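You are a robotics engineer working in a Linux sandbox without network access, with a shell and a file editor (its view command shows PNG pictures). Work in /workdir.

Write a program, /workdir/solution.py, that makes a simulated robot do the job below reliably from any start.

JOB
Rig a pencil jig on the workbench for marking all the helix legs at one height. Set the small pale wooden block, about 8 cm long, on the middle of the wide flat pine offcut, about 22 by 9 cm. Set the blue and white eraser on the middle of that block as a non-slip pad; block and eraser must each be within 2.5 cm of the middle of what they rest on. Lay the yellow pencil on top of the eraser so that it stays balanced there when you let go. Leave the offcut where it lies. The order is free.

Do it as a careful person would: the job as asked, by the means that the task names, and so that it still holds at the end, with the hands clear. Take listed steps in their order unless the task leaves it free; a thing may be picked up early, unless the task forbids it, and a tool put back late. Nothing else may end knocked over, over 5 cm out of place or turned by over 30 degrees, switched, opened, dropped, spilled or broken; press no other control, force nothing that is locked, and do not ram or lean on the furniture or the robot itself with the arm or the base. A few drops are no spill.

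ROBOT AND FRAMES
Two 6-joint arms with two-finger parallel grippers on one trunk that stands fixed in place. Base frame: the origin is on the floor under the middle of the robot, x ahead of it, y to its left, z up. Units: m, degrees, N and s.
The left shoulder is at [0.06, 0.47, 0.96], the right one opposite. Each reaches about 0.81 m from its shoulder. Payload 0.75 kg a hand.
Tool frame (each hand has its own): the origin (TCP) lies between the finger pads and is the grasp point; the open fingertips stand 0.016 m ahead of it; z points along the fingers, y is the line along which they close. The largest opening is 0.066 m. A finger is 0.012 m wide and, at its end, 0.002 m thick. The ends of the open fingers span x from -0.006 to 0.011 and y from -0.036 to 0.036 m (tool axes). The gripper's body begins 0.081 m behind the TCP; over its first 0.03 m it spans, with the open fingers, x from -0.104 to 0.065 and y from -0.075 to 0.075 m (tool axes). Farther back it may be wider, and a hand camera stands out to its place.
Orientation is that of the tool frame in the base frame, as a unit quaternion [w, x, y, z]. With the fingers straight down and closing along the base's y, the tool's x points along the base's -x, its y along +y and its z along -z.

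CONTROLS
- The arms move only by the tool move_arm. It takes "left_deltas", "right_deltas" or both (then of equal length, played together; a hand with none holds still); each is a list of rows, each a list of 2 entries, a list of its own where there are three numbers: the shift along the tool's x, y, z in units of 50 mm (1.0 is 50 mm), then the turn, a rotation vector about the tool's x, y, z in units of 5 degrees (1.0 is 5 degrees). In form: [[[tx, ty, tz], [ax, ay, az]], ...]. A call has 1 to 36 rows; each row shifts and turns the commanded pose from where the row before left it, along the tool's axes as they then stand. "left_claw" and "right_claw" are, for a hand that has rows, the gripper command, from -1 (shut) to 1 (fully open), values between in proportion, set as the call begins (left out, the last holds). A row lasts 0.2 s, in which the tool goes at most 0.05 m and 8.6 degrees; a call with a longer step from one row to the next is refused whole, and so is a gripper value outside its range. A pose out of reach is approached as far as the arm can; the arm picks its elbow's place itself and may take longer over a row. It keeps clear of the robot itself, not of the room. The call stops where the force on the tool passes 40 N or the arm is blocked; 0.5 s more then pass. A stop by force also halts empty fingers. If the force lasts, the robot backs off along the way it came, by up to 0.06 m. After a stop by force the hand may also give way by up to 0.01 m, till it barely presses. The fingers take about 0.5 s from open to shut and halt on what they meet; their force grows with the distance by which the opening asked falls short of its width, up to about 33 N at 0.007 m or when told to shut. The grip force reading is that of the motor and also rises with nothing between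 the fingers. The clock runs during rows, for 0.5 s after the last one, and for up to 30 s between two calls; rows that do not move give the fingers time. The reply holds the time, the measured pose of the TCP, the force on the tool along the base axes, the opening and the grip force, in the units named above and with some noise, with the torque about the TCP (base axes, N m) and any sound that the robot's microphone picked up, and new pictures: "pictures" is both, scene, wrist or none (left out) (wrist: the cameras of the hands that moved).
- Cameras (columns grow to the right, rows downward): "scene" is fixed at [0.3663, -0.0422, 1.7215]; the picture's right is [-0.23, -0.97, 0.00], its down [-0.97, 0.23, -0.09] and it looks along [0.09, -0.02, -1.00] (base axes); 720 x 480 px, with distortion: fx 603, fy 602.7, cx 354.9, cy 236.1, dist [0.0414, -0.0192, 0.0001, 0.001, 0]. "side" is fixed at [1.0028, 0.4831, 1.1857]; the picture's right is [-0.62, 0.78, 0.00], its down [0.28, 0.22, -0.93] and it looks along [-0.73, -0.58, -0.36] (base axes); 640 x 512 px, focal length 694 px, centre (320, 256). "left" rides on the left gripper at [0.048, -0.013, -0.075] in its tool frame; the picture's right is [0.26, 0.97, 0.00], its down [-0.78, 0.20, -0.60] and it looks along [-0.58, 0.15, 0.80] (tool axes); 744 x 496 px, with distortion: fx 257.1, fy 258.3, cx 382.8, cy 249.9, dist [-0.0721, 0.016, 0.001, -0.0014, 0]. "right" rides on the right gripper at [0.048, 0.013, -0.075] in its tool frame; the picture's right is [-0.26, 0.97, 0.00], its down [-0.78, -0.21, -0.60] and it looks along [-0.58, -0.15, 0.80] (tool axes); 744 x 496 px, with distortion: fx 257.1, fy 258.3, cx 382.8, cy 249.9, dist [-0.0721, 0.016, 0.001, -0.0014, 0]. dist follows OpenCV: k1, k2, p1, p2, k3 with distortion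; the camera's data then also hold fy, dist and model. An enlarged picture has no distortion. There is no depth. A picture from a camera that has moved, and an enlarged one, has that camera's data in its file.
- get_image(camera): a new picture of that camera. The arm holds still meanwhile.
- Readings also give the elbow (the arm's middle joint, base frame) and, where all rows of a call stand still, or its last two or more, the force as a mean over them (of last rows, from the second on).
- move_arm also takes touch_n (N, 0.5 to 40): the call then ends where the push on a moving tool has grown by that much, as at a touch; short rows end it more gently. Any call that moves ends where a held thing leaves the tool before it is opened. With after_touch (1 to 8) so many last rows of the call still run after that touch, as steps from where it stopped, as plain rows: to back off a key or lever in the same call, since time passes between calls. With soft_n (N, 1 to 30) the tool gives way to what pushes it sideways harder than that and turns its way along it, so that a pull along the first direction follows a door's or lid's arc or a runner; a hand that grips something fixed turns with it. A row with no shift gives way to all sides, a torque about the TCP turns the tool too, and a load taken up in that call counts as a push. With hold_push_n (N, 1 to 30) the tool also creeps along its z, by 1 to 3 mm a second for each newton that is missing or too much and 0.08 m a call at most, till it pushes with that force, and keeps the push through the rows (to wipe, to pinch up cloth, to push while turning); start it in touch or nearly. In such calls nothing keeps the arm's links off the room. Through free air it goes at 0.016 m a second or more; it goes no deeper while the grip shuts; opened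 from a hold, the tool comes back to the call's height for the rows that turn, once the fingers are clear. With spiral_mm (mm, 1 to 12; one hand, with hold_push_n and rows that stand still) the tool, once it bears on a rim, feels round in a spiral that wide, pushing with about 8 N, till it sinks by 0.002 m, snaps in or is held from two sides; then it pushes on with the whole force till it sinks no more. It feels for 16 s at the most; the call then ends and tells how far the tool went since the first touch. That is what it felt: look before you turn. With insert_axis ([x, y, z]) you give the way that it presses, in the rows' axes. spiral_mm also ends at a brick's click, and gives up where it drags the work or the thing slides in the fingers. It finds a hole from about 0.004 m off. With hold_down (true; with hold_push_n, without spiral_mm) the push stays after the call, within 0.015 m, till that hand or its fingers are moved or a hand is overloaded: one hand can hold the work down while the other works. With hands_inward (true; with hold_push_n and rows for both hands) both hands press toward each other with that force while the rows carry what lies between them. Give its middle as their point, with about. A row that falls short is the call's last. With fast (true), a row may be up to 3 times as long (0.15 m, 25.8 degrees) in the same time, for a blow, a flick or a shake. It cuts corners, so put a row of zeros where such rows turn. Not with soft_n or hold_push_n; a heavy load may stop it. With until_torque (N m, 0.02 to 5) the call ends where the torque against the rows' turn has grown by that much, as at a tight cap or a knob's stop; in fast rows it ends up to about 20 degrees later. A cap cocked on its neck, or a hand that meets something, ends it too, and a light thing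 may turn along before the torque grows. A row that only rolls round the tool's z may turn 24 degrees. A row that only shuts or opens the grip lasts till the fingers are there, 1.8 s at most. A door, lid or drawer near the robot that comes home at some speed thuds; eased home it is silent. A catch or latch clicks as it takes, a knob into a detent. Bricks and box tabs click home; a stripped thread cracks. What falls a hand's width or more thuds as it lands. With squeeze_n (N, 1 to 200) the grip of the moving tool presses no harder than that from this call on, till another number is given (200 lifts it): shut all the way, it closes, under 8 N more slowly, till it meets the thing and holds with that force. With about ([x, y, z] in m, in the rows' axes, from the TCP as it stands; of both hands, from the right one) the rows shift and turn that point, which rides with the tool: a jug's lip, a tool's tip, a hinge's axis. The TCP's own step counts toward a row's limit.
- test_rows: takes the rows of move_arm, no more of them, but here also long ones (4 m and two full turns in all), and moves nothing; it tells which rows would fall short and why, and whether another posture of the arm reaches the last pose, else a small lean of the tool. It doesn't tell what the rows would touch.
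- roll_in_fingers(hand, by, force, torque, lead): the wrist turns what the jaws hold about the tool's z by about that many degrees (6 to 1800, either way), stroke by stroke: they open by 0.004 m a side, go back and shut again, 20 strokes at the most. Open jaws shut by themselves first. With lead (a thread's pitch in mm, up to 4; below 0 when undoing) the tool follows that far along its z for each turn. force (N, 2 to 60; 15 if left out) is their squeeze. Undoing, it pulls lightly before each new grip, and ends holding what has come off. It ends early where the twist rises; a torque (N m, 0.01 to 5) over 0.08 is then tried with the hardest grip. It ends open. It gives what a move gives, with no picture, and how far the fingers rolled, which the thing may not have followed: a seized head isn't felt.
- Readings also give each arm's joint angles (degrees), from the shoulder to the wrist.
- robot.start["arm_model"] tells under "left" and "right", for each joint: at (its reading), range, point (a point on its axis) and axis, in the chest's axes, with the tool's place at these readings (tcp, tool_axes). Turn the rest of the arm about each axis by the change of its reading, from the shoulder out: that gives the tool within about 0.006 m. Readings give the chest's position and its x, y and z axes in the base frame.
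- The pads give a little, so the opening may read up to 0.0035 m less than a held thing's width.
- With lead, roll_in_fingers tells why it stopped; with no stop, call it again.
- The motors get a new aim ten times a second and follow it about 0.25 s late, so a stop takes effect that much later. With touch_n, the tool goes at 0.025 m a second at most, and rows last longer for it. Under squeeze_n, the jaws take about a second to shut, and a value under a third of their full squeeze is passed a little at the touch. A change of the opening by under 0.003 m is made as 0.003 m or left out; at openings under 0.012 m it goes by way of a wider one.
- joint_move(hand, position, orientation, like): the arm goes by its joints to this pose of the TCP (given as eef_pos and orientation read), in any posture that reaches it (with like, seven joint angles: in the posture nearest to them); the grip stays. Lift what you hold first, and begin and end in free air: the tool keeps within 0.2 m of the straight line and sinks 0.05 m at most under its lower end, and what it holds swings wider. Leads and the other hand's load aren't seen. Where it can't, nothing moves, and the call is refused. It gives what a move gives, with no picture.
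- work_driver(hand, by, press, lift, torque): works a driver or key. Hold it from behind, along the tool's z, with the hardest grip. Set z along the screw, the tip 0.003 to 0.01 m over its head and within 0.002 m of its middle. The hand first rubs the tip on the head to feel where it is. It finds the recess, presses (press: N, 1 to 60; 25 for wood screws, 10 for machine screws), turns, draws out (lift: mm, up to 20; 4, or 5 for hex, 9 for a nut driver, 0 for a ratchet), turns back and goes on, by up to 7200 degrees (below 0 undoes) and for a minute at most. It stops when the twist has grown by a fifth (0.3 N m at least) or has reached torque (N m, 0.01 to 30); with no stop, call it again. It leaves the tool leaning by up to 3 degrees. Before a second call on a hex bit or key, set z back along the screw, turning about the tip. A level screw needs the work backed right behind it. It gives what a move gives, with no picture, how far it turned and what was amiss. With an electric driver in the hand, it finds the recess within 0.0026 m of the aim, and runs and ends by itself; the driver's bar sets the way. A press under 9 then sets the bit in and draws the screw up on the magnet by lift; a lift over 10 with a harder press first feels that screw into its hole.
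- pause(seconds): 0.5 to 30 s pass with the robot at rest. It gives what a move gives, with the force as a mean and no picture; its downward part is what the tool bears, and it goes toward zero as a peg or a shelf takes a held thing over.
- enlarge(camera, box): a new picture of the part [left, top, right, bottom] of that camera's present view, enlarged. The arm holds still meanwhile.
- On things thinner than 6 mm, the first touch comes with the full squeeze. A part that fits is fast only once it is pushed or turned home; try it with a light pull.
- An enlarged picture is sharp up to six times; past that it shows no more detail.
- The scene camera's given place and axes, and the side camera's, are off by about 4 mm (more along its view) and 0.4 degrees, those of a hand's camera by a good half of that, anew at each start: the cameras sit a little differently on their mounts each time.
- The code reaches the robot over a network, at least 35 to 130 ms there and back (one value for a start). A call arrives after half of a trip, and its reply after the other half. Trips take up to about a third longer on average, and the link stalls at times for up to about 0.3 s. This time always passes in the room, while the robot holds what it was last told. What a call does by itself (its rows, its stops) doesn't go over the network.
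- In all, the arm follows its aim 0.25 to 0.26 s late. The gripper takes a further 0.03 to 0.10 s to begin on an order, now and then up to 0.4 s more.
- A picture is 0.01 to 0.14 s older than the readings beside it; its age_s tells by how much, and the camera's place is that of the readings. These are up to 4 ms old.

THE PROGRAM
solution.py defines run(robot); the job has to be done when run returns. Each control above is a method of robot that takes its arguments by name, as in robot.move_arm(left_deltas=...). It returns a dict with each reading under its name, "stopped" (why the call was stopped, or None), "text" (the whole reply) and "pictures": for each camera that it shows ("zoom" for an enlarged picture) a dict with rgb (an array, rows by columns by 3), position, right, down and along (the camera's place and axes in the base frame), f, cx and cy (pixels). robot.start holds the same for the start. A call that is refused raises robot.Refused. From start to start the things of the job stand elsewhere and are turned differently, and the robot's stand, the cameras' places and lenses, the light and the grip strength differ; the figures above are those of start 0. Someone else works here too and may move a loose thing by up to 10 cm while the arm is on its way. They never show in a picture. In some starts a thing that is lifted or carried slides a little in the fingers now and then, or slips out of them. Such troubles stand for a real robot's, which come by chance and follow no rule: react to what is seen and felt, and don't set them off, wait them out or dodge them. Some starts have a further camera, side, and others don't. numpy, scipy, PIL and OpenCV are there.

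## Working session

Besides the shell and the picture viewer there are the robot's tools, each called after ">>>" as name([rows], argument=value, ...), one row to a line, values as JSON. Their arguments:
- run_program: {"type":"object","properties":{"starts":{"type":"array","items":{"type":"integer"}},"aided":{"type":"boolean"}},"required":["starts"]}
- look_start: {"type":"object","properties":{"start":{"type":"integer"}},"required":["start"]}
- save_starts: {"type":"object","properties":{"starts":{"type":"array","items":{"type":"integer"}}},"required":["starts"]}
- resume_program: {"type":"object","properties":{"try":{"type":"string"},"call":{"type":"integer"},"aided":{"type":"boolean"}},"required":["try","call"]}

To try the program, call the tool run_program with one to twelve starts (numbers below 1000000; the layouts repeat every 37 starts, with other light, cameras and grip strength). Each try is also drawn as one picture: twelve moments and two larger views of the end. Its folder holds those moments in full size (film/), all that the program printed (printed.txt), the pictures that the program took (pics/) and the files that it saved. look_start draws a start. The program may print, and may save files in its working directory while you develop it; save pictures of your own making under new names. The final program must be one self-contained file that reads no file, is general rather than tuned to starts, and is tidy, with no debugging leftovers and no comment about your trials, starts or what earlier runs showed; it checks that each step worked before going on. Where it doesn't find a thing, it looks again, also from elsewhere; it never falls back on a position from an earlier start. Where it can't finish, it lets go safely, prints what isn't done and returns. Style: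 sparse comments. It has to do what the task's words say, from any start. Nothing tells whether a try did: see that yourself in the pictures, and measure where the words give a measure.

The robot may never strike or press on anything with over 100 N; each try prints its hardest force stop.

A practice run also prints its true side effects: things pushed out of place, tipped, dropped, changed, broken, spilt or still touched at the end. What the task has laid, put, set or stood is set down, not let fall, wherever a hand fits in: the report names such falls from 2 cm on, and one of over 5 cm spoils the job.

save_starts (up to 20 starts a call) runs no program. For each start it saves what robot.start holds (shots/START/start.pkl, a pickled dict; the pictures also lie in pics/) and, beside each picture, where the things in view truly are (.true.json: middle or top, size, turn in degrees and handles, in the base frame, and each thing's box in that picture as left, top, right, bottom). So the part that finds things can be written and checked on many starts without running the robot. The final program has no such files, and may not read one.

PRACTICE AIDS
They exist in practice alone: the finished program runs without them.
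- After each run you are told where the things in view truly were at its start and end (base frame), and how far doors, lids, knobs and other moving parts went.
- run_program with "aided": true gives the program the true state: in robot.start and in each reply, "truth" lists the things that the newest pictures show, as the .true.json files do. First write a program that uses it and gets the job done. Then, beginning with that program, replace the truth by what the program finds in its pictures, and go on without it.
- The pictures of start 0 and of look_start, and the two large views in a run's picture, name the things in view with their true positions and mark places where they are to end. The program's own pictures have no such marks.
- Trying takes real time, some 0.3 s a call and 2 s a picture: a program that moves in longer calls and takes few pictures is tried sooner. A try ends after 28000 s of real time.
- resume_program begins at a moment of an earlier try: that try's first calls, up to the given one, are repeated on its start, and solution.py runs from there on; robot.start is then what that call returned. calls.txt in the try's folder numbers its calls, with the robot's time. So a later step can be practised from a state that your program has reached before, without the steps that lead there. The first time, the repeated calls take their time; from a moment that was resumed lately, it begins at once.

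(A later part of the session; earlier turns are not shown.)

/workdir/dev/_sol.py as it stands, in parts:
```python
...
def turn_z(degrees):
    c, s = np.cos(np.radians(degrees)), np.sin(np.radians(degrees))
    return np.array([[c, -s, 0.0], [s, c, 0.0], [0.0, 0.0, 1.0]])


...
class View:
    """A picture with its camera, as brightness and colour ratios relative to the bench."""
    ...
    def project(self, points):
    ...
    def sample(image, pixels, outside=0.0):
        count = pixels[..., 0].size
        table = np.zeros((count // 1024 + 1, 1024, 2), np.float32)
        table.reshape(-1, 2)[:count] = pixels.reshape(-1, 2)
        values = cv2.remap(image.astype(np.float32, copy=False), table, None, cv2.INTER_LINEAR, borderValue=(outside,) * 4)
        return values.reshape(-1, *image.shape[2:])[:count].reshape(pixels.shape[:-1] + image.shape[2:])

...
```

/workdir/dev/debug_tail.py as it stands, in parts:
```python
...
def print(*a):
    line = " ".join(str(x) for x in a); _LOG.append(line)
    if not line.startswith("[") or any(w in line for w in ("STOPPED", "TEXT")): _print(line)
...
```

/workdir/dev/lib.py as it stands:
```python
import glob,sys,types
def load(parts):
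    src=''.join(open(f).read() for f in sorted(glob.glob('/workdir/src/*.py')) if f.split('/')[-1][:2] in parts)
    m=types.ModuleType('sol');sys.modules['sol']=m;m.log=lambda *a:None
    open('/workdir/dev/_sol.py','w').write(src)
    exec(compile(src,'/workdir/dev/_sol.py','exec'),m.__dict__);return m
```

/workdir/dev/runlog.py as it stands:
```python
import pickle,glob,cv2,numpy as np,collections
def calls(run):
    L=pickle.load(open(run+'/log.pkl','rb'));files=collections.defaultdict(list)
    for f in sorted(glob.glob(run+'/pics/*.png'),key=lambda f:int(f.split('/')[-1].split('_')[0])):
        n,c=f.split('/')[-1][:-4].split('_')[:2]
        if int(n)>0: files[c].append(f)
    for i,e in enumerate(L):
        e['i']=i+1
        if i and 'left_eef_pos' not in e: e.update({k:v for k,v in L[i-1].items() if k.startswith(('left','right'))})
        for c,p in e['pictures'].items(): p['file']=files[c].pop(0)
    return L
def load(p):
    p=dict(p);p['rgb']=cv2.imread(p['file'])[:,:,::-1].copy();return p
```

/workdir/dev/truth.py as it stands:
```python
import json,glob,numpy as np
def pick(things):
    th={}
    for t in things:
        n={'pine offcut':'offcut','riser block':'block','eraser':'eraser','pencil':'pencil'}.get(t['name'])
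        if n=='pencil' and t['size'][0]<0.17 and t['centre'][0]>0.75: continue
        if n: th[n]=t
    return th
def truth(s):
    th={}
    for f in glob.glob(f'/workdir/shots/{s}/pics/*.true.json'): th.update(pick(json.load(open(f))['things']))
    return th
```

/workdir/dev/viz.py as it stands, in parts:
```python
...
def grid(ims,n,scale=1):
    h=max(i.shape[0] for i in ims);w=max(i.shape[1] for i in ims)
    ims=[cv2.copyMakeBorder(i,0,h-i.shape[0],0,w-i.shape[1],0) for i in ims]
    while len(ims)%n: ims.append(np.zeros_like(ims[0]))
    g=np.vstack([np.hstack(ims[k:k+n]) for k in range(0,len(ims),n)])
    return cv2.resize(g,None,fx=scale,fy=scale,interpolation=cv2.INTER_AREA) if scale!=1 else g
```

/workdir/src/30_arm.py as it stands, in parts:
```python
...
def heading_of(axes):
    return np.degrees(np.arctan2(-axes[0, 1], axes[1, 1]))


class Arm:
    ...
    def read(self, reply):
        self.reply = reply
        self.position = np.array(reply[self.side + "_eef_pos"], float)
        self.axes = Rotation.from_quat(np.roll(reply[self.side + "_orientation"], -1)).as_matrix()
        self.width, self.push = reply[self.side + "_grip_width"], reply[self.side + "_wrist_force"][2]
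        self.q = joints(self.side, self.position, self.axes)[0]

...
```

```bash
cd /workdir; for s in 38 39; do echo == $s; grep -E "SURVEY|PLAN|Trouble|PLACED|FORCED|contact|dragged" runs/014_start$s/log.txt | cut -c1-270; done
```

```text
== 38
[3 7] SURVEY offcut [ 0.581 -0.037  0.81 ] 178 on bench [-5, 13, 1] | block [ 0.632 -0.2    0.819] -0 on bench [-5, 12, 0] | eraser [ 0.463 -0.202  0.806] -0 on bench [-5, 13, 0] | pencil [0.537 0.156 0.804] 146 on bench [-5, 13, 1]
[3 7] PLAN block right heading -0 skew 0 tilt 40 0.066 -> [ 0.5807 -0.0371  0.819 ] 37.5 True cross 39
[17 25]   contact None
[24 36] FORCED ('block', 'near', (45, 10, 30))
Trouble: forced drop of the block.
[31 47] SURVEY offcut [ 0.581 -0.037  0.81 ] 178 on bench [-5, 13, 1] | block [ 0.606 -0.007  0.838] 42 on offcut [-4, 13, 0] | eraser [ 0.463 -0.202  0.806] -0 on bench [-5, 13, 0] | pencil [0.536 0.156 0.804] 146 on bench [-6, 13, 1]
[31 47] PLAN block right heading 42 skew 0 tilt 46 0.066 -> [ 0.5808 -0.0372  0.819 ] 22.5 True cross 24
[45 66]   contact None
[63 84]   contact -5.4
[73 94] PLACED block err [-6.   1.  -1.5] yaw 4.5
[77 99] SURVEY offcut [ 0.581 -0.037  0.81 ] 178 on bench [-5, 13, 1] | block [ 0.587 -0.039  0.838] 18 on offcut [-4, 12, 0] | eraser [ 0.463 -0.202  0.806] -0 on bench [-5, 13, 0] | pencil [0.537 0.156 0.804] 146 on bench [-5, 13, 1]
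[77 99] PLAN eraser right heading -0 skew 0 tilt 40 0.056 -> [ 0.587  -0.0388  0.857 ] 37.5 True cross 19
[96 125]   contact 1.3
[115 146]   contact 3.8
[124 154] PLACED eraser err [ 4.2  4.4 -1.5] yaw 1.5
[128 160] SURVEY offcut [ 0.581 -0.037  0.81 ] 178 on bench [-5, 13, 1] | block [ 0.587 -0.039  0.838] 18 on offcut [-4, 12, 0] | eraser [ 0.583 -0.043  0.863] 34 on block [-5, 13, 0] | pencil [0.537 0.156 0.804] 145 on bench [-5, 13, 1]
[128 160] PLAN pencil left heading -35 skew -0 tilt 19 0.036 -> [0.45 0.08 0.8 ] -105.0 False cross 41
[143 180]   contact 3.4
[157 201]   contact 5.8
[162 206] PLACED pencil err [ 1.1 -3.9 -2. ] yaw 5.0
[166 214] SURVEY offcut [ 0.581 -0.037  0.81 ] 178 on bench [-5, 13, 1] | block [ 0.587 -0.039  0.838] 18 on offcut [-4, 12, 0] | eraser [ 0.583 -0.043  0.863] 34 on block [-5, 13, 0] | pencil [0.448 0.084 0.804] 70 on bench [-5, 12, 1]
[166 214] PLAN pencil right heading 70 skew 0 tilt 40 0.036 -> [ 0.583  -0.0434  0.869 ] 37.5 True cross 4
[182 236]   contact -0.3
[198 255]   contact 3.5
[209 265] PLACED pencil err [-2.8  3.7 -2. ] yaw 2.5
[212 269] SURVEY offcut [ 0.581 -0.037  0.81 ] 178 on bench [-5, 13, 1] | block [ 0.587 -0.039  0.838] 19 on offcut [-4, 12, 0] | eraser [ 0.583 -0.042  0.868] 35 on block [-6, 13, 5] | pencil [ 0.585 -0.046  0.861] 35 on block [-7, 15, -11]
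[212 269] PLAN pencil right heading 35 skew 0 tilt 40 0.036 -> [0.47 0.08 0.8 ] 60.0 False cross 62
Trouble: the pencil isn't where it should be.
[225 292] SURVEY offcut [ 0.581 -0.037  0.81 ] 178 on bench [-5, 13, 1] | block [ 0.587 -0.039  0.838] 18 on offcut [-4, 12, 0] | eraser [ 0.581 -0.041  0.868] 35 on block [-6, 13, 5] | pencil [ 0.576 -0.034  0.823] 35 on offcut [-14, 26, -49]
Trouble: there is no way to get at the pencil.
[227 292] SURVEY offcut [ 0.581 -0.037  0.81 ] 178 on bench [-5, 13, 1] | block [ 0.587 -0.039  0.838] 19 on offcut [-4, 12, 0] | eraser [ 0.581 -0.041  0.868] 35 on block [-6, 13, 5] | pencil [ 0.583 -0.045  0.861] 35 on block [-7, 15, -11]
[227 292] PLAN pencil right heading 35 skew 0 tilt 40 0.036 -> [0.47 0.08 0.8 ] 60.0 False cross 62
Trouble: the pencil isn't where it should be.
[240 319] SURVEY offcut [ 0.581 -0.037  0.81 ] 178 on bench [-5, 13, 1] | block [ 0.587 -0.038  0.838] 18 on offcut [-4, 13, 0] | eraser [ 0.58  -0.04   0.868] 35 on block [-6, 14, 5] | pencil [ 0.575 -0.034  0.823] 36 on offcut [-14, 26, -49]
Trouble: there is no way to get at the pencil.
[242 319] SURVEY offcut [ 0.581 -0.037  0.81 ] 178 on bench [-5, 13, 1] | block [ 0.587 -0.038  0.838] 18 on offcut [-4, 13, 0] | eraser [ 0.58  -0.04   0.868] 35 on block [-6, 14, 5] | pencil [ 0.582 -0.045  0.861] 36 on block [-7, 15, -11]
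[242 319] PLAN pencil right heading 36 skew 0 tilt 34 0.036 -> [ 0.63 -0.2   0.8 ] 60.0 False cross 62
[258 346]   contact 11.5
Trouble: the fingers met something above the pencil.
[262 352] SURVEY offcut [ 0.581 -0.037  0.81 ] 178 on bench [-5, 13, 1] | block [ 0.588 -0.037  0.838] 18 on offcut [-4, 13, 0] | pencil [ 0.582 -0.042  0.861] 35 on block [-8, 15, -11] | eraser [ 0.581 -0.038  0.868] 35 on block [-5, 14, 5]
[262 352] PLAN pencil right heading 35 skew 0 tilt 34 0.036 -> [ 0.63 -0.2   0.8 ] 60.0 False cross 62
[279 376]   contact 10.8
Trouble: the fingers met something above the pencil.
[283 382] SURVEY offcut [ 0.581 -0.037  0.81 ] 178 on bench [-5, 12, 1] | block [ 0.589 -0.036  0.838] 18 on offcut [-4, 13, 0] | pencil [ 0.582 -0.039  0.878] 35 on an edge [-8, 16, 6] | eraser [ 0.581 -0.035  0.868] 34 on block [-5, 14, 5]
[283 382] PLAN pencil right heading 35 skew 0 tilt 46 0.036 -> [0.45 0.08 0.8 ] 75.0 False cross 77
[298 405]   contact None
[314 424]   contact 0.7
[319 430] PLACED pencil err [-3.2 -6.3 -2. ] yaw 1.0
[323 437] SURVEY offcut [ 0.581 -0.037  0.81 ] 178 on bench [-5, 12, 1] | block [ 0.589 -0.035  0.838] 18 on offcut [-4, 13, 0] | eraser [ 0.584 -0.035  0.863] 33 on block [-4, 12, 0] | pencil [0.455 0.086 0.804] 74 on bench [-5, 13, 1]
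[323 437] PLAN pencil right heading 74 skew 0 tilt 43 0.036 -> [ 0.5835 -0.0346  0.869 ] 37.5 True cross 4
[339 460]   contact -0.1
[358 480]   contact 0.4
[364 486] PLACED pencil err [-2.7  2.  -2. ] yaw 2.5
[367 490] SURVEY offcut [ 0.581 -0.037  0.81 ] 178 on bench [-5, 12, 1] | block [ 0.589 -0.035  0.838] 18 on offcut [-4, 13, 0] | eraser [ 0.583 -0.035  0.863] 33 on block [-5, 12, 0] | pencil [ 0.586 -0.038  0.873] 35 on eraser [-6, 11, 1]
== 39
[3 7] SURVEY offcut [0.519 0.104 0.81 ] 40 on bench [-3, 1, 1] | block [ 0.502 -0.066  0.819] -0 on bench [-2, 2, 0] | eraser [ 0.595 -0.255  0.806] 361 on bench [-3, 2, 0] | pencil [0.471 0.293 0.804] 22 on bench [0, 1, 1]
[3 7] PLAN block left heading -20 skew -20 tilt 43 0.066 -> [0.5195 0.1044 0.819 ] 7.5 True cross -33
[20 32]   contact None
[22 36] FORCED ('block', 'carry', 0.3)
Trouble: forced drop of the block.
[27 46] SURVEY offcut [0.519 0.105 0.81 ] 40 on bench [-3, 2, 1] | block [ 0.497 -0.007  0.819] 36 on bench [-3, 1, 0] | eraser [ 0.595 -0.255  0.806] 361 on bench [-3, 2, 0] | pencil [0.471 0.293 0.804] 22 on bench [0, 1, 1]
[27 46] PLAN block right heading 36 skew 0 tilt 28 0.06 -> [ 0.47 -0.08  0.8 ] 105.0 False cross 65
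[41 68]   contact None
[58 90]   contact -2.6
[68 101] PLACED block err [-0.4 -1.5 -3.5] yaw 1.0
[71 109] SURVEY offcut [0.519 0.104 0.81 ] 40 on bench [-3, 1, 1] | block [ 0.47  -0.079  0.819] 104 on bench [-2, 2, 0] | eraser [ 0.595 -0.255  0.806] 361 on bench [-3, 2, 0] | pencil [0.471 0.293 0.804] 22 on bench [0, 1, 1]
[71 109] PLAN block left heading -71 skew 5 tilt 40 0.066 -> [0.5194 0.1044 0.819 ] 7.5 True cross -33
[85 131]   contact None
[106 157]   contact -6.1
[119 170] PLACED block err [-8.  -4.  -1.5] yaw -1.5
[123 176] SURVEY offcut [0.52  0.104 0.81 ] 40 on bench [-2, 1, 1] | block [0.528 0.108 0.838] 190 on offcut [-1, 1, 0] | eraser [ 0.595 -0.255  0.806] 361 on bench [-3, 2, 0] | pencil [0.471 0.293 0.804] 22 on bench [0, 1, 1]
[123 176] PLAN eraser right heading 1 skew 0 tilt 22 0.056 -> [ 0.47 -0.08  0.8 ] 120.0 False cross -70
[140 199]   contact 0.8
[161 228]   contact 2.8
[165 233] PLACED eraser err [ 0.5 -0.4 -2.5] yaw 1.0
[169 242] SURVEY offcut [0.52  0.104 0.81 ] 40 on bench [-2, 1, 1] | block [0.528 0.108 0.838] 190 on offcut [-1, 1, 0] | eraser [ 0.47  -0.08   0.806] 119 on bench [-2, 1, 0] | pencil [0.471 0.293 0.804] 22 on bench [0, 1, 1]
[169 242] PLAN eraser left heading -61 skew 0 tilt 40 0.056 -> [0.5278 0.1081 0.857 ] 0.0 True cross -10
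Trouble: the eraser isn't where it should be.
[180 264] SURVEY offcut [0.52  0.104 0.81 ] 40 on bench [-2, 1, 1] | block [0.528 0.108 0.838] 190 on offcut [-1, 1, 0] | eraser [ 0.534 -0.065  0.806] 118 on bench [-2, 1, 0] | pencil [0.471 0.293 0.804] 22 on bench [0, 1, 1]
[180 264] PLAN eraser left heading -56 skew 6 tilt 40 0.056 -> [0.5278 0.1081 0.857 ] 0.0 True cross -10
[198 288]   contact 0.7
[208 305] FORCED ('eraser', 'near', (0, -20, 6))
Trouble: forced drop of the eraser.
[215 317] SURVEY offcut [0.52  0.104 0.81 ] 40 on bench [-2, 1, 1] | block [0.528 0.108 0.838] 190 on offcut [-1, 1, 0] | eraser [0.559 0.017 0.811] 236 on bench [-3, 1, 0] | pencil [0.471 0.293 0.804] 22 on bench [0, 1, 1]
[215 317] PLAN drag eraser Grasp(side='right', heading=np.float64(45.0), tilt=np.float64(46.0), depth=np.float64(0.022), opening=0.0) [ 0.0248 -0.0168  0.    ]
[231 341]   contact -0.2
[232 344]   dragged [  2.    1.1 -10. ] [-19.1, -14.1, 3.3]
[236 352] SURVEY offcut [0.52  0.104 0.81 ] 40 on bench [-2, 1, 1] | block [0.528 0.108 0.838] 190 on offcut [-1, 1, 0] | eraser [0.559 0.018 0.811] 236 on bench [-3, 2, 0] | pencil [0.47  0.293 0.804] 22 on bench [-1, 1, 1]
[236 352] PLAN drag eraser Grasp(side='right', heading=np.float64(45.0), tilt=np.float64(46.0), depth=np.float64(0.022), opening=0.0) [ 0.0248 -0.0168  0.    ]
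[254 377]   contact 0.2
[255 380]   dragged [ 2.5  2.5 -9.3] [-19.7, -14.5, 4.0]
[259 388] SURVEY offcut [0.52  0.104 0.81 ] 40 on bench [-2, 1, 1] | block [0.528 0.108 0.838] 190 on offcut [-1, 1, 0] | eraser [0.559 0.018 0.811] 236 on bench [-3, 2, 0] | pencil [0.47  0.293 0.804] 22 on bench [-1, 1, 1]
[259 388] PLAN drag eraser Grasp(side='right', heading=np.float64(45.0), tilt=np.float64(46.0), depth=np.float64(0.022), opening=0.0) [ 0.0248 -0.0168  0.    ]
[276 413]   contact -0.1
[277 416]   dragged [  1.1   2.1 -10. ] [-19.0, -15.1, 3.2]
[281 424] SURVEY offcut [0.52  0.104 0.81 ] 40 on bench [-2, 1, 1] | block [0.528 0.108 0.838] 190 on offcut [-1, 1, 0] | eraser [0.56  0.017 0.811] 236 on bench [-2, 1, 0] | pencil [0.47  0.293 0.804] 22 on bench [-1, 1, 1]
[281 424] PLAN drag eraser Grasp(side='right', heading=np.float64(45.0), tilt=np.float64(46.0), depth=np.float64(0.022), opening=0.0) [ 0.0249 -0.0168  0.    ]
[299 449]   contact -0.1
[300 452]   dragged [ 1.2  3.2 -9.7] [-19.0, -14.5, 3.4]
[304 460] SURVEY offcut [0.52  0.104 0.81 ] 40 on bench [-2, 1, 1] | block [0.528 0.108 0.838] 190 on offcut [-1, 1, 0] | eraser [0.559 0.017 0.811] 236 on bench [-3, 1, 0] | pencil [0.47  0.293 0.804] 22 on bench [-1, 1, 1]
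[304 460] PLAN drag eraser Grasp(side='right', heading=np.float64(45.0), tilt=np.float64(46.0), depth=np.float64(0.022), opening=0.0) [ 0.0249 -0.0168  0.    ]
[322 486]   contact 0.1
[323 489]   dragged [ 1.8  2.6 -8.7] [-18.9, -14.2, 3.0]
[327 496] SURVEY offcut [0.52  0.104 0.81 ] 40 on bench [-2, 1, 1] | block [0.528 0.108 0.838] 190 on offcut [-1, 1, 0] | eraser [0.56  0.017 0.811] 236 on bench [-2, 1, 0] | pencil [0.47  0.293 0.804] 22 on bench [-1, 1, 1]
[327 496] PLAN drag eraser Grasp(side='right', heading=np.float64(45.0), tilt=np.float64(46.0), depth=np.float64(0.022), opening=0.0) [ 0.0249 -0.0168  0.    ]
[343 521]   contact 0.3
[344 524]   dragged [ 0.5  1.7 -9.5] [-18.9, -14.5, 4.3]
[348 531] SURVEY offcut [0.52  0.104 0.81 ] 40 on bench [-2, 1, 1] | block [0.528 0.108 0.838] 190 on offcut [-1, 1, 0] | eraser [0.56  0.017 0.811] 236 on bench [-2, 1, 0] | pencil [0.47  0.293 0.804] 22 on bench [-1, 1, 1]
[348 531] PLAN drag eraser Grasp(side='right', heading=np.float64(45.0), tilt=np.float64(46.0), depth=np.float64(0.022), opening=0.0) [ 0.0249 -0.0168  0.    ]
[364 555]   contact 0.5
[365 558]   dragged [ 2.   1.9 -8.8] [-18.5, -13.4, 2.8]
[369 565] SURVEY offcut [0.52  0.104 0.81 ] 40 on bench [-2, 1, 1] | block [0.528 0.108 0.838] 190 on offcut [-1, 1, 0] | eraser [0.559 0.018 0.811] 236 on bench [-3, 2, 0] | pencil [0.471 0.293 0.804] 22 on bench [0, 1, 1]
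[369 565] PLAN drag eraser Grasp(side='right', heading=np.float64(45.0), tilt=np.float64(46.0), depth=np.float64(0.022), opening=0.0) [ 0.0249 -0.0168  0.    ]
[385 588]   contact 0.2
[386 592]   dragged [ 1.9 -0.2 -9.1] [-18.5, -13.9, 3.4]
[390 599] SURVEY offcut [0.52  0.104 0.81 ] 40 on bench [-2, 1, 1] | block [0.528 0.108 0.838] 190 on offcut [-1, 1, 0] | eraser [0.559 0.018 0.811] 236 on bench [-3, 2, 0] | pencil [0.47  0.293 0.804] 22 on bench [-1, 1, 1]
[390 599] PLAN drag eraser Grasp(side='right', heading=np.float64(45.0), tilt=np.float64(46.0), depth=np.float64(0.022), opening=0.0) [ 0.0249 -0.0168  0.    ]
[408 623]   contact 0.2
[409 626]   dragged [ 2.8  3.1 -9. ] [-17.7, -14.6, 3.5]
[413 634] SURVEY offcut [0.52  0.104 0.81 ] 40 on bench [-2, 1, 1] | block [0.528 0.108 0.838] 190 on offcut [-1, 1, 0] | eraser [0.559 0.018 0.811] 236 on bench [-3, 2, 0] | pencil [0.47  0.293 0.804] 22 on bench [-1, 1, 1]
[413 634] PLAN drag eraser Grasp(side='right', heading=np.float64(45.0), tilt=np.float64(46.0), depth=np.float64(0.022), opening=0.0) [ 0.0249 -0.0168  0.    ]
[430 657]   contact 0.2
[431 660]   dragged [ 1.9  2.7 -9.8] [-18.5, -14.7, 4.5]
[435 668] SURVEY offcut [0.52  0.104 0.81 ] 40 on bench [-2, 1, 1] | block [0.528 0.108 0.838] 190 on offcut [-1, 1, 0] | eraser [0.559 0.018 0.811] 236 on bench [-3, 2, 0] | pencil [0.471 0.293 0.804] 22 on bench [0, 1, 1]
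```

```bash
cd /workdir/dev; cat looks.py; python looks.py 014_start37:200,206,223 014_start41:50,72,152
```

```text
from runlog import *
from viz import grid
import sys
ims=[]
for a in sys.argv[1:]:
    run,idx=a.split(':');idx=[int(i) for i in idx.split(',')]
    for e in calls('/workdir/runs/'+run):
        if e['i'] in idx:
            c,p=list(e['pictures'].items())[0];im=cv2.imread(p['file'])
            if 'fit' in e:
                f=e['fit'];h=np.unpackbits(f['hidden'])[:im.shape[0]*im.shape[1]].reshape(im.shape[:2])
                cv2.drawContours(im,cv2.findContours(h,cv2.RETR_LIST,cv2.CHAIN_APPROX_NONE)[0],-1,(255,80,0),1)
                for uv in f['prior']: cv2.circle(im,(int(uv[0]),int(uv[1])),1,(0,0,255),-1)
                for uv in f['pixels']: cv2.circle(im,(int(uv[0]*16),int(uv[1]*16)),20,(0,170,0),-1,cv2.LINE_AA,4)
                im=im[:330,100:660]
            cv2.putText(im,f"{run} {e['i']}",(5,im.shape[0]-8),0,.7,(0,255,255),2);ims.append(im)
cv2.imwrite('/workdir/dev/o.png',grid(ims,min(3,len(ims)),1 if ims[0].shape[1]<600 else .8))
```

View /workdir/dev/o.png

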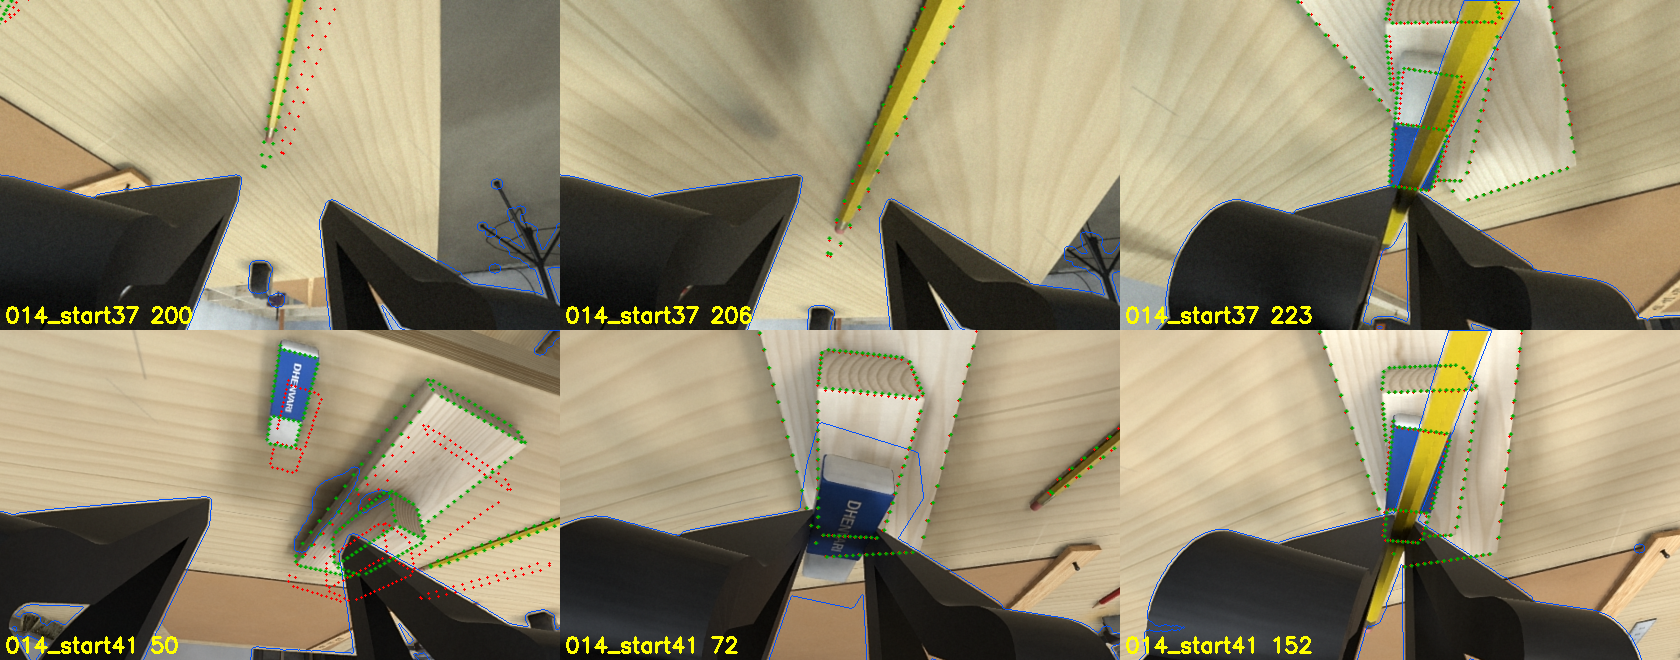

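```bash
cd /workdir/dev; cat > tips.py <<'EOF'
from runlog import *
from viz import grid
import lib,sys
S=lib.load(['00','10','20','30'])
def pose(e,s): return np.array(e[s+'_eef_pos']),S.Rotation.from_quat(np.roll(e[s+'_orientation'],-1)).as_matrix()
ims=[]
for d in ['014_start37','014_start41','014_start43','014_start38','014_start60','010_start31']:
    n=0
    for e in calls('/workdir/runs/'+d):
        if 'fit' in e and not e['fit']['holding']:
            n+=1
            if n not in (1,4,6,12): continue
            s=list(e['pictures'])[0];v=S.View(load(e['pictures'][s]));P,A=pose(e,s)
            x,y=np.meshgrid(np.arange(.035,-.015,-.00025),np.arange(-.05,.05,.00025),indexing='ij')
            px=v.project(P+np.stack([x,y,0*x+.016],-1)@A.T)
            im=v.sample(load(e['pictures'][s])['rgb'][:,:,::-1].astype(np.float32),px).astype(np.uint8).copy()
            w=e[s+'_grip_width']
            for sg in(-1,1):
                for xx in(.011,-.006): cv2.circle(im,(int((sg*w/2+.05)/.00025),int((.035-xx)/.00025)),2,(0,0,255),-1)
            cv2.putText(im,f'{d[-7:]} {s} {w}',(3,15),0,.5,(0,255,0),1);ims.append(im)
cv2.imwrite('o.png',grid(ims,4,1))
EOF
python tips.py
```

```text
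(no output)
```

View /workdir/dev/o.png

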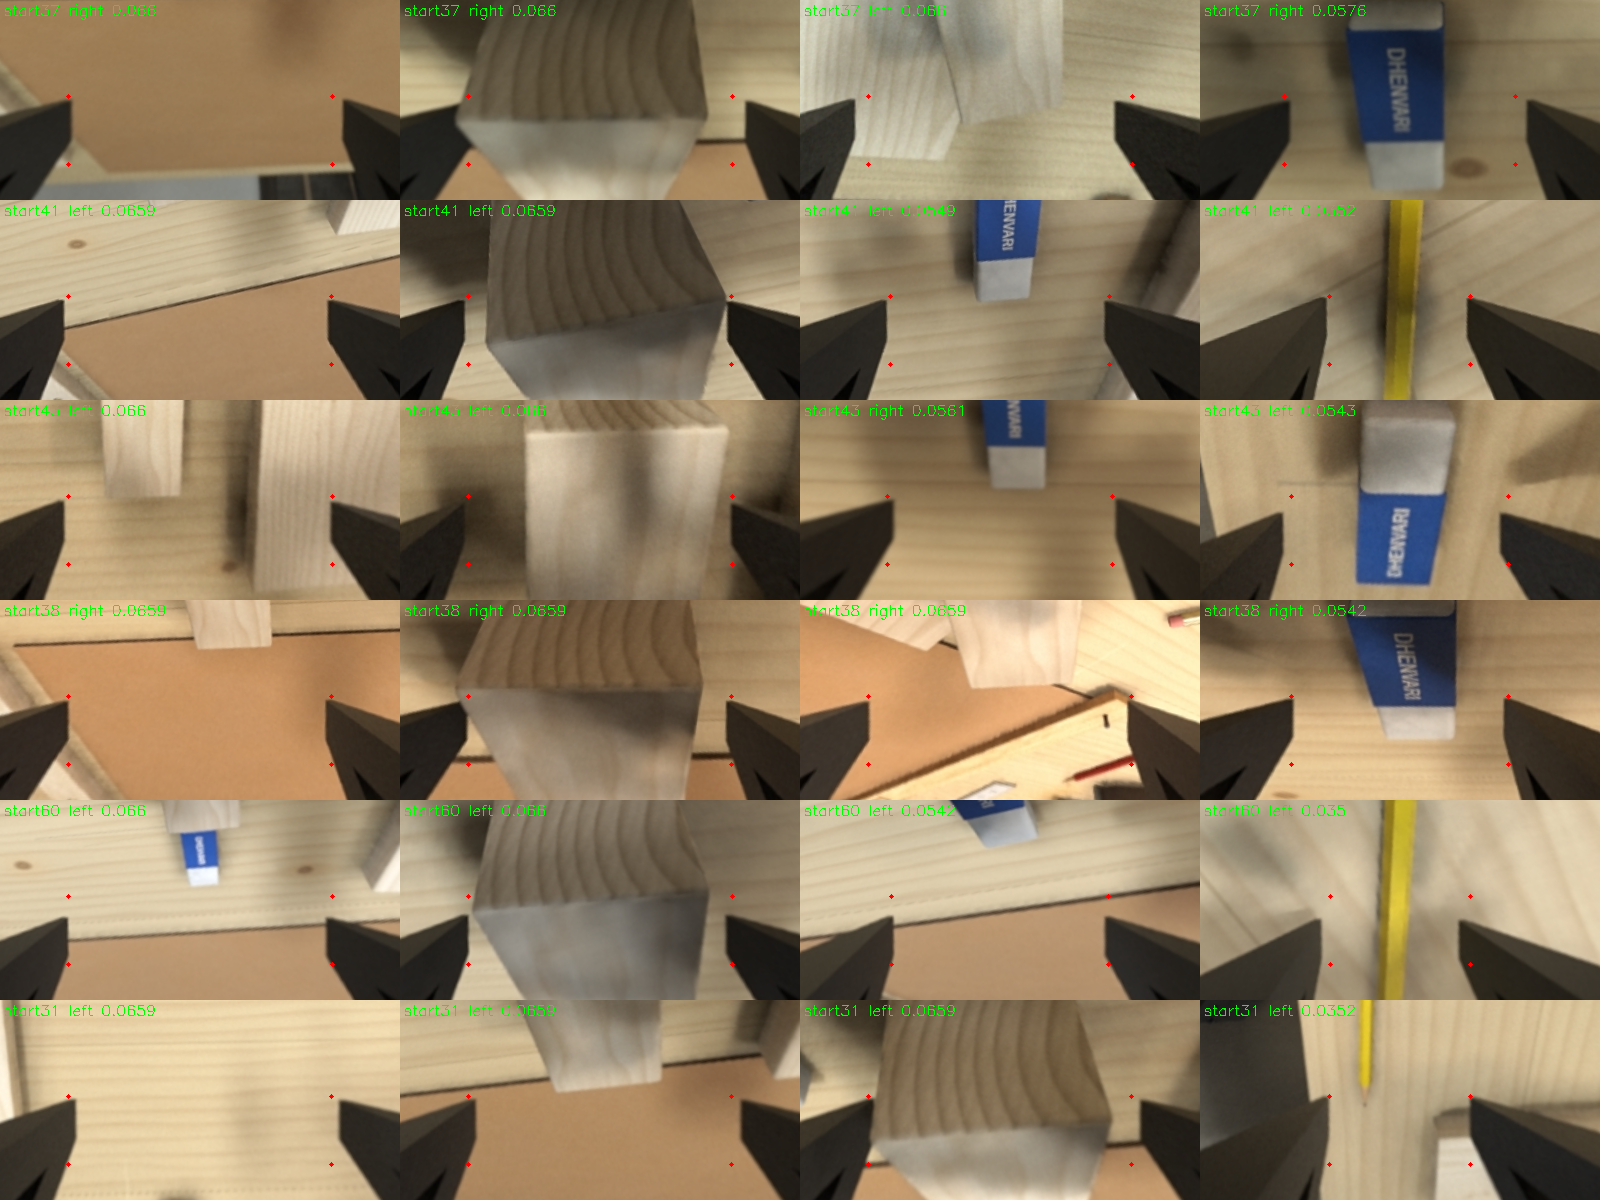

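```bash
cd /workdir/dev; cat > bias.py <<'EOF'
from runlog import *
from truth import pick
import lib,sys
S=lib.load(['00','10','20','30'])
R=S.Rotation
def pose(e,s): return np.array(e[s+'_eef_pos']),R.from_quat(np.roll(e[s+'_orientation'],-1)).as_matrix()
def tips(v,P,A,w):
    c=.0004;x,u=np.meshgrid(np.arange(-35,36)*c,np.arange(-35,36)*c,indexing='ij')
    wedge=((u>0)&(x<-.4*u))[20:-20,20:-20].astype(np.float32);out=[]
    for sg in(-1,1):
        im=v.sample(np.clip(-v.light,.5,1.3),v.project(P+np.stack([.009+x,sg*(w/2+u),0*x+.016],-1)@A.T))
        m=cv2.matchTemplate(im,wedge,cv2.TM_CCOEFF_NORMED);i,j=np.unravel_index(m.argmax(),m.shape)
        out.append(((i-20)*c*1000,sg*(j-20)*c*1000,m.max()))
    return np.array(out)
rows=[];T={}
for d in sorted(sum([glob.glob('/workdir/runs/'+a) for a in ('009_*','010_*','014_*')],[])):
    L=calls(d);prev=None
    for e in L:
        if 'fit' not in e: continue
        f=e['fit'];s=list(e['pictures'])[0];P,A=pose(e,s);th=pick(e['truth'])
        if not f['holding']:
            if e[s+'_grip_width']>.02 and len(T.setdefault((d,s),[]))<8: T[d,s].append(tips(S.View(load(e['pictures'][s])),P,A,e[s+'_grip_width']))
            prev=None;continue
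        if f['name'] and f['name'] in th and f['holding'] in th and prev is not None:
            i=[t['name'] for t in f['things']].index(f['name']);v=f['values'];Rm=R.from_rotvec(v[:3]).as_matrix();b=f['things'][i]
            seen=Rm@(b['centre']+v[6+4*i:9+4*i]+b['size'][2]/2*S.UP-P)+v[3:6]
            top=np.array(th[f['name']]['centre'])+b['size'][2]/2*S.UP
            true=Rm@(top-th[f['holding']]['centre'])
            H=S.turn_z(S.heading_of(A))
            rows.append((d,s,f['holding'],e['i'],*(H.T@(seen-true))*1000,*np.degrees(H.T@v[:3])))
        prev=e
pickle.dump((rows,T),open('bias.pkl','wb'))
EOF
python bias.py; cat > bias2.py <<'EOF'
import pickle,numpy as np
rows,T=pickle.load(open('bias.pkl','rb'));X=[]
for k,t in T.items():
    t=np.array(t);m=t.mean(axis=1)
    r=[r for r in rows if r[:2]==k]
    print(k[0][-11:],k[1][0],'x',m[:,0].round(1),'y',m[:,1].round(1),'q',t[:,:,2].min(axis=1).round(2),'| lat',' '.join(f'{a[2][:3]} {a[5]:.1f}' for a in r))
    g=t[:,:,2].min(axis=1)>.8
    X+=[(np.median(m[g,1]),a[5],a[7],['block','eraser','pencil'].index(a[2])) for a in r if g.any()]
X=np.array(X)
for k in range(3):
    x=X[X[:,3]==k];c=np.linalg.lstsq(np.c_[x[:,0],x[:,2],np.ones(len(x))],x[:,1],rcond=None)[0]
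    print(k,len(x),'std',x[:,1].std().round(2),'max',np.abs(x[:,1]).max().round(1),'after',(x[:,1]-x[:,0]).std().round(2),np.abs(x[:,1]-x[:,0]).max().round(1),c.round(2))
EOF
python bias2.py
```

```text
009_start13 r x [-1.2 -1.2 -1.2 -0.8 -1.2 -1.6 -1.4 -1. ] y [-1.8 -2.2 -2.2 -2.  -2.2 -2.  -2.2 -2.2] q [0.97 0.95 0.91 0.92 0.96 0.96 0.85 0.96] | lat blo -3.7 era -3.1
009_start13 l x [3.6 4.  3.8 3.8 3.8] y [0.4 0.2 0.4 0.4 0.4] q [0.94 0.96 0.96 0.96 0.96] | lat pen 0.4
009_start14 r x [-0.4  4.   0.  -1.  -0.4 -0.4  0.   0.6] y [ 0.4  0.4  0.8 -2.   0.6  0.6  0.4  0.6] q [0.96 0.83 0.97 0.76 0.94 0.97 0.97 0.85] | lat blo 1.0 era 0.3 pen 0.2
009_start14 l x [-2.  -2.2 -1.6 -1.8 -4.4] y [-1.2 -1.2 -1.4 -1.  -0.2] q [0.97 0.97 0.97 0.97 0.96] | lat 
009_start16 r x [3.2 2.6 2.6 3.  2.6 2.4 2.8 2.8] y [-0.8 -1.4 -1.2 -1.2 -1.4 -1.4 -1.2 -1.2] q [0.96 0.96 0.74 0.85 0.97 0.97 0.97 0.96] | lat blo -1.5 era -2.6 pen -1.4
009_start16 l x [ 1.6  2.   1.8  1.8 -1. ] y [1.6 1.4 1.4 1.6 0.2] q [0.96 0.97 0.97 0.97 0.97] | lat 
009_start17 l x [-2.2 -2.6 -2.  -2.2 -2.4 -2.  -2.  -1.6] y [-0.6 -1.  -1.  -1.2 -1.4 -2.8 -2.4 -2.4] q [0.97 0.81 0.65 0.57 0.93 0.97 0.98 0.97] | lat blo -0.4 era -1.2 pen -0.8
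009_start17 r x [ 0.  -1.2  0.2 -0.2 -0.4  0.4 -1. ] y [ 0.  -0.4  0.2  0.   0.4  0.8  0.8] q [0.97 0.95 0.78 0.97 0.9  0.75 0.96] | lat 
009_start20 l x [-0.8 -1.  -0.6 -0.6 -1.4  0.2  0.2  0.4] y [-1.8 -2.  -1.8 -2.  -1.6 -0.4 -0.4 -0.6] q [0.97 0.97 0.97 0.95 0.96 0.96 0.96 0.97] | lat blo -1.9 era -1.3 pen -2.1
009_start20 r x [1.2 1.4 1.8 1.6 0.8] y [0.8 1.2 1.2 1.6 1. ] q [0.97 0.96 0.95 0.88 0.97] | lat 
009_start23 l x [-2.8 -2.8 -3.2 -3.2 -3.4 -3.  -3.4 -2.8] y [1.4 1.2 1.4 1.2 1.6 1.6 1.4 1.4] q [0.96 0.97 0.97 0.97 0.97 0.96 0.93 0.93] | lat blo 0.5 era -20.1
009_start24 r x [2.4 2.4 3.2 2.8 2.6 2.4 2.6 3. ] y [-0.4 -0.6 -0.4 -0.4 -0.8 -0.6 -0.4 -0.2] q [0.96 0.83 0.93 0.96 0.95 0.97 0.97 0.96] | lat blo 0.5 era 0.9
009_start24 l x [1.8 1.8 1.6 2.  0.2] y [-1.2 -1.  -1.  -1.2 -1.4] q [0.95 0.97 0.97 0.97 0.93] | lat pen -1.3
009_start25 r x [-0.6 -0.4 -0.8 -1.2 -0.4 -0.8 -0.4 -0.8] y [1.6 1.6 1.8 2.6 1.4 1.6 1.6 1.2] q [0.96 0.95 0.95 0.74 0.97 0.97 0.97 0.97] | lat blo 1.0 era 1.6
009_start25 l x [-2.4 -2.  -2.6 -2.4 -3.4] y [3.6 3.6 4.  3.8 0.6] q [0.88 0.96 0.96 0.97 0.96] | lat pen -0.6
009_start26 l x [ 0.6  0.   0.  -1.   0.   0.4  0.2  0.4] y [-0.6 -0.8 -0.4 -4.2 -0.8 -0.6 -1.  -0.8] q [0.97 0.96 0.97 0.66 0.96 0.96 0.97 0.97] | lat blo 0.1 era 0.6 pen -0.3
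009_start26 r x [0.8 1.  1.4 0.8 0.8] y [0.6 0.6 0.4 1.  1.6] q [0.97 0.88 0.97 0.97 0.95] | lat 
009_start27 r x [1.4 1.2 1.6 1.  1.2 1.4 1.8 1.4] y [ 1.2  1.6  1.2 -0.8  0.8  1.   1.2  1. ] q [0.96 0.94 0.96 0.91 0.95 0.97 0.97 0.96] | lat blo 1.1 era 1.4 pen 0.9
009_start27 l x [ 0.4 -0.2  0.2  0.6 -1.8] y [-4.  -4.  -4.  -4.  -1.2] q [0.97 0.97 0.97 0.97 0.96] | lat 
009_start28 l x [0.  0.  0.6 0.4 0.2 1.6 1.2 1.2] y [-0.6 -0.6 -0.4  0.   0.   0.4  0.8  0.4] q [0.97 0.53 0.68 0.89 0.97 0.96 0.97 0.97] | lat blo -0.6 era -0.1 pen 1.3
009_start28 r x [2.  2.  2.2 2.4 1.6] y [-0.8 -0.4 -0.6 -0.4  0. ] q [0.96 0.93 0.96 0.97 0.95] | lat 
009_start29 r x [ 0.  -0.4  0.4 -0.6  0.   0.   0.   0.2] y [ 2.   2.   2.  -0.2  1.4  2.   1.6  1.6] q [0.97 0.96 0.97 0.84 0.96 0.97 0.91 0.89] | lat blo 0.8 era 1.3
009_start29 l x [3.  3.  3.  3.  1.6 3.2 3.2 3.2] y [-1.2 -1.4 -1.4 -1.2 -5.2 -1.4 -1.8 -1.6] q [0.97 0.66 0.97 0.97 0.79 0.7  0.96 0.97] | lat pen -3.3
010_start23 l x [-3.2 -3.2 -3.2 -2.8 -3.2 -3.  -3.  -2.8] y [1.8 1.4 1.4 1.6 1.2 1.2 1.4 1.6] q [0.97 0.97 0.97 0.97 0.96 0.94 0.93 0.97] | lat blo 1.5 era 1.3 pen 0.7
010_start30 l x [-0.8 -1.2 -1.  -0.8 -2.2 -1.2 -0.8 -1. ] y [ 1.6  1.4  1.6  1.6 -0.6  1.6  1.8  1.6] q [0.97 0.96 0.95 0.87 0.9  0.97 0.97 0.97] | lat blo 0.6 era 0.5 pen 0.8
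010_start31 l x [1.6 1.6 2.  1.4 1.8 1.8 1.6 1. ] y [1.6 1.8 1.6 1.8 1.8 1.8 2.  1.2] q [0.96 0.96 0.96 0.95 0.84 0.95 0.97 0.96] | lat blo 1.8 era 0.0 pen 0.9
010_start32 r x [-1.  -1.  -0.4 -1.  -1.  -0.6 -1.  -3. ] y [-1.2 -1.6 -1.2 -1.4 -3.4 -2.  -1.6  2.6] q [0.97 0.83 0.87 0.81 0.71 0.96 0.96 0.24] | lat blo -0.7 era -2.9
010_start32 l x [-3.8 -3.4 -3.4 -3.2] y [-3.8 -4.  -4.  -3.6] q [0.96 0.97 0.97 0.97] | lat pen -3.6
010_start33 l x [0.  0.  0.6 1.  1.  0.8 0.8 1.2] y [3.6 3.6 3.2 3.2 3.8 4.  3.8 3.6] q [0.96 0.89 0.86 0.85 0.96 0.91 0.75 0.87] | lat blo 3.0 era 3.1 era 3.4 pen 3.1
010_start33 r x [2.2 2.6 2.6 2.2] y [0.8 1.  0.4 0.6] q [0.96 0.91 0.97 0.97] | lat 
010_start34 l x [0.6 0.4 2.8 5.2 1.8 2.  1.8 1.8] y [ 0.8  1.  -3.   2.2 -1.4 -1.6 -1.6 -1.6] q [0.97 0.76 0.74 0.83 0.97 0.97 0.97 0.96] | lat blo 1.7 era 1.5 pen 0.4 pen 0.4
010_start34 r x [-1.6 -0.8 -1.  -0.6] y [-1.8 -2.  -1.8 -2. ] q [0.97 0.97 0.96 0.93] | lat 
010_start35 r x [-1.  -1.2 -1.6  2.4 -1.4 -1.6 -1.6  0. ] y [ 0.6  1.2  1.2 -3.4  1.2  1.   0.8  0.8] q [0.97 0.97 0.93 0.72 0.97 0.97 0.82 0.92] | lat blo -1.5 era -0.1
010_start35 l x [-0.8 -1.6 -1.2 -1.  -1.8 -1.8 -1.8 -1.4] y [-1.8 -1.6 -1.6 -1.8  0.2  0.2  0.2  0.6] q [0.94 0.97 0.97 0.97 0.97 0.97 0.97 0.97] | lat pen 2.8
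010_start36 l x [-2.8 -3.  -3.2 -3.4 -1.6 -2.  -2.  -1.4] y [3.2 3.2 3.6 2.4 3.4 3.  3.4 3.4] q [0.96 0.85 0.96 0.86 0.96 0.97 0.97 0.97] | lat blo 1.5 era 2.0 pen 2.9 pen 2.2
010_start36 r x [0.8 0.6 0.4 0.8 1.2 1. ] y [-1.6 -2.4 -2.2 -2.2 -2.  -2. ] q [0.96 0.96 0.97 0.97 0.96 0.94] | lat 
014_start37 r x [1.6 1.4 1.6 0.8 1.  1.6 1.4 1.8] y [1.6 2.  2.2 0.2 2.  1.6 2.2 2. ] q [0.96 0.96 0.94 0.94 0.96 0.97 0.96 0.95] | lat blo -0.6
014_start37 l x [1.4 1.4 1.4 1.8 0.6 0.4 0.6 0.8] y [-3.8 -4.  -3.4 -3.4 -1.4 -1.6 -1.4 -1.4] q [0.96 0.96 0.95 0.93 0.97 0.96 0.97 0.96] | lat blo 0.7 era -1.8 pen -0.8 pen -2.5
014_start38 r x [1.4 0.2 1.  1.4 1.2 1.  1.8 1.6] y [-0.8 -0.6 -1.  -1.2 -0.4 -0.6 -0.6 -1.6] q [0.96 0.83 0.84 0.93 0.85 0.92 0.93 0.88] | lat blo -1.0 blo -1.6 era -1.0 pen -0.4 pen -1.0
014_start38 l x [3.2 3.2 3.6 3.6] y [0.8 0.8 0.6 0.6] q [0.97 0.97 0.97 0.97] | lat 
014_start39 l x [1.8 2.4 1.8 2.2 1.  1.2 1.2 0.2] y [-1.4 -1.4 -1.2 -2.4 -0.4 -1.2 -1.   3.8] q [0.96 0.97 0.96 0.88 0.97 0.97 0.97 0.83] | lat blo 3.5 era -1.9
014_start39 r x [2.2 1.8 2.2 2.6 1.6 2.  1.8 1.8] y [0.4 0.4 0.4 0.6 0.8 0.6 1.  1. ] q [0.96 0.95 0.96 0.94 0.96 0.96 0.96 0.95] | lat 
014_start40 r x [-0.8 -1.  -1.2 -0.6 -0.8 -1.4 -0.6 -0.2] y [0.4 0.4 0.2 0.4 0.6 1.4 0.4 0.4] q [0.96 0.97 0.86 0.88 0.97 0.58 0.69 0.62] | lat blo -0.1 era 0.5
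014_start40 l x [-3.4 -3.6 -3.6 -3.6 -2.8 -2.8 -2.8 -3.2] y [-0.2 -0.6 -0.4  0.  -1.  -1.  -0.8 -1. ] q [0.95 0.97 0.97 0.96 0.93 0.97 0.97 0.97] | lat era -0.3 pen -1.1
014_start41 l x [1.4 1.8 2.  1.2 1.4 1.6 1.4 1.6] y [-1.2 -1.4 -1.4 -1.2 -1.6 -1.2 -1.2 -1.4] q [0.97 0.97 0.97 0.78 0.94 0.93 0.96 0.94] | lat blo -0.6 era -1.4 pen -0.5 pen -1.5
014_start42 l x [ 1.   0.8  1.   0.8 -1.  -1.  -0.8 -1. ] y [-1.6 -1.6 -1.8 -1.8 -2.  -2.2 -2.6 -2. ] q [0.97 0.97 0.94 0.6  0.97 0.97 0.97 0.97] | lat blo -1.5 era -2.2 era -1.9 pen -2.0
014_start42 r x [-1.  -0.6 -0.2 -0.4] y [1.8 2.2 2.  1.8] q [0.97 0.96 0.96 0.92] | lat 
014_start43 l x [ 1.   3.2  3.2  3.2 -1.8 -2.  -2.  -2. ] y [-0.8 -4.8 -1.4  3.2 -2.4 -2.2 -2.2 -2.2] q [0.97 0.81 0.81 0.84 0.96 0.97 0.97 0.97] | lat blo -0.7 era -1.9 pen -1.3 pen -0.9
014_start43 r x [1.  1.6 2.2 1.8] y [1.  1.  1.  1.4] q [0.97 0.97 0.96 0.93] | lat 
014_start44 l x [ 0.8  1.   0.6  0.6 -0.8 -0.6 -0.8 -0.8] y [-4.6 -4.6 -4.6 -4.4 -4.2 -4.4 -4.2 -4.4] q [0.96 0.97 0.97 0.88 0.96 0.96 0.96 0.96] | lat blo -3.5 era -3.7 pen -2.7
014_start44 r x [0.4 0.6 1.  0.8 1.2 1.2 1.  0.6] y [-2.2 -2.2 -1.8 -2.2 -2.4 -2.4 -2.2 -2.2] q [0.97 0.97 0.96 0.97 0.96 0.96 0.96 0.96] | lat 
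014_start60 l x [-3.  -3.  -3.  -2.2 -2.4 -2.8 -3.  -3.6] y [-0.8 -0.8 -0.8 -0.8 -1.  -0.2 -0.6 -0.6] q [0.96 0.97 0.97 0.89 0.95 0.95 0.97 0.78] | lat blo -1.2 era -1.0 pen -0.7
014_start66 r x [1.  0.6 1.  0.8 0.8 0.6 1.  0.8] y [ 0.2  0.2  0.2 -1.   0.2  0.  -0.2  0. ] q [0.96 0.93 0.97 0.86 0.97 0.8  0.97 0.95] | lat blo -0.8 era -0.3
014_start66 l x [1.6 2.  2.  2. ] y [-5.2 -4.4 -4.4 -4.2] q [0.83 0.76 0.96 0.97] | lat pen -3.4
0 32 std 1.59 max 3.7 after 1.53 4.7 [ 0.53 -0.1   0.  ]
1 33 std 3.81 max 20.1 after 3.78 21.5 [ 0.51 -0.19 -0.82]
2 34 std 1.72 max 3.6 after 1.3 4.2 [ 0.66 -0.07 -0.05]
```

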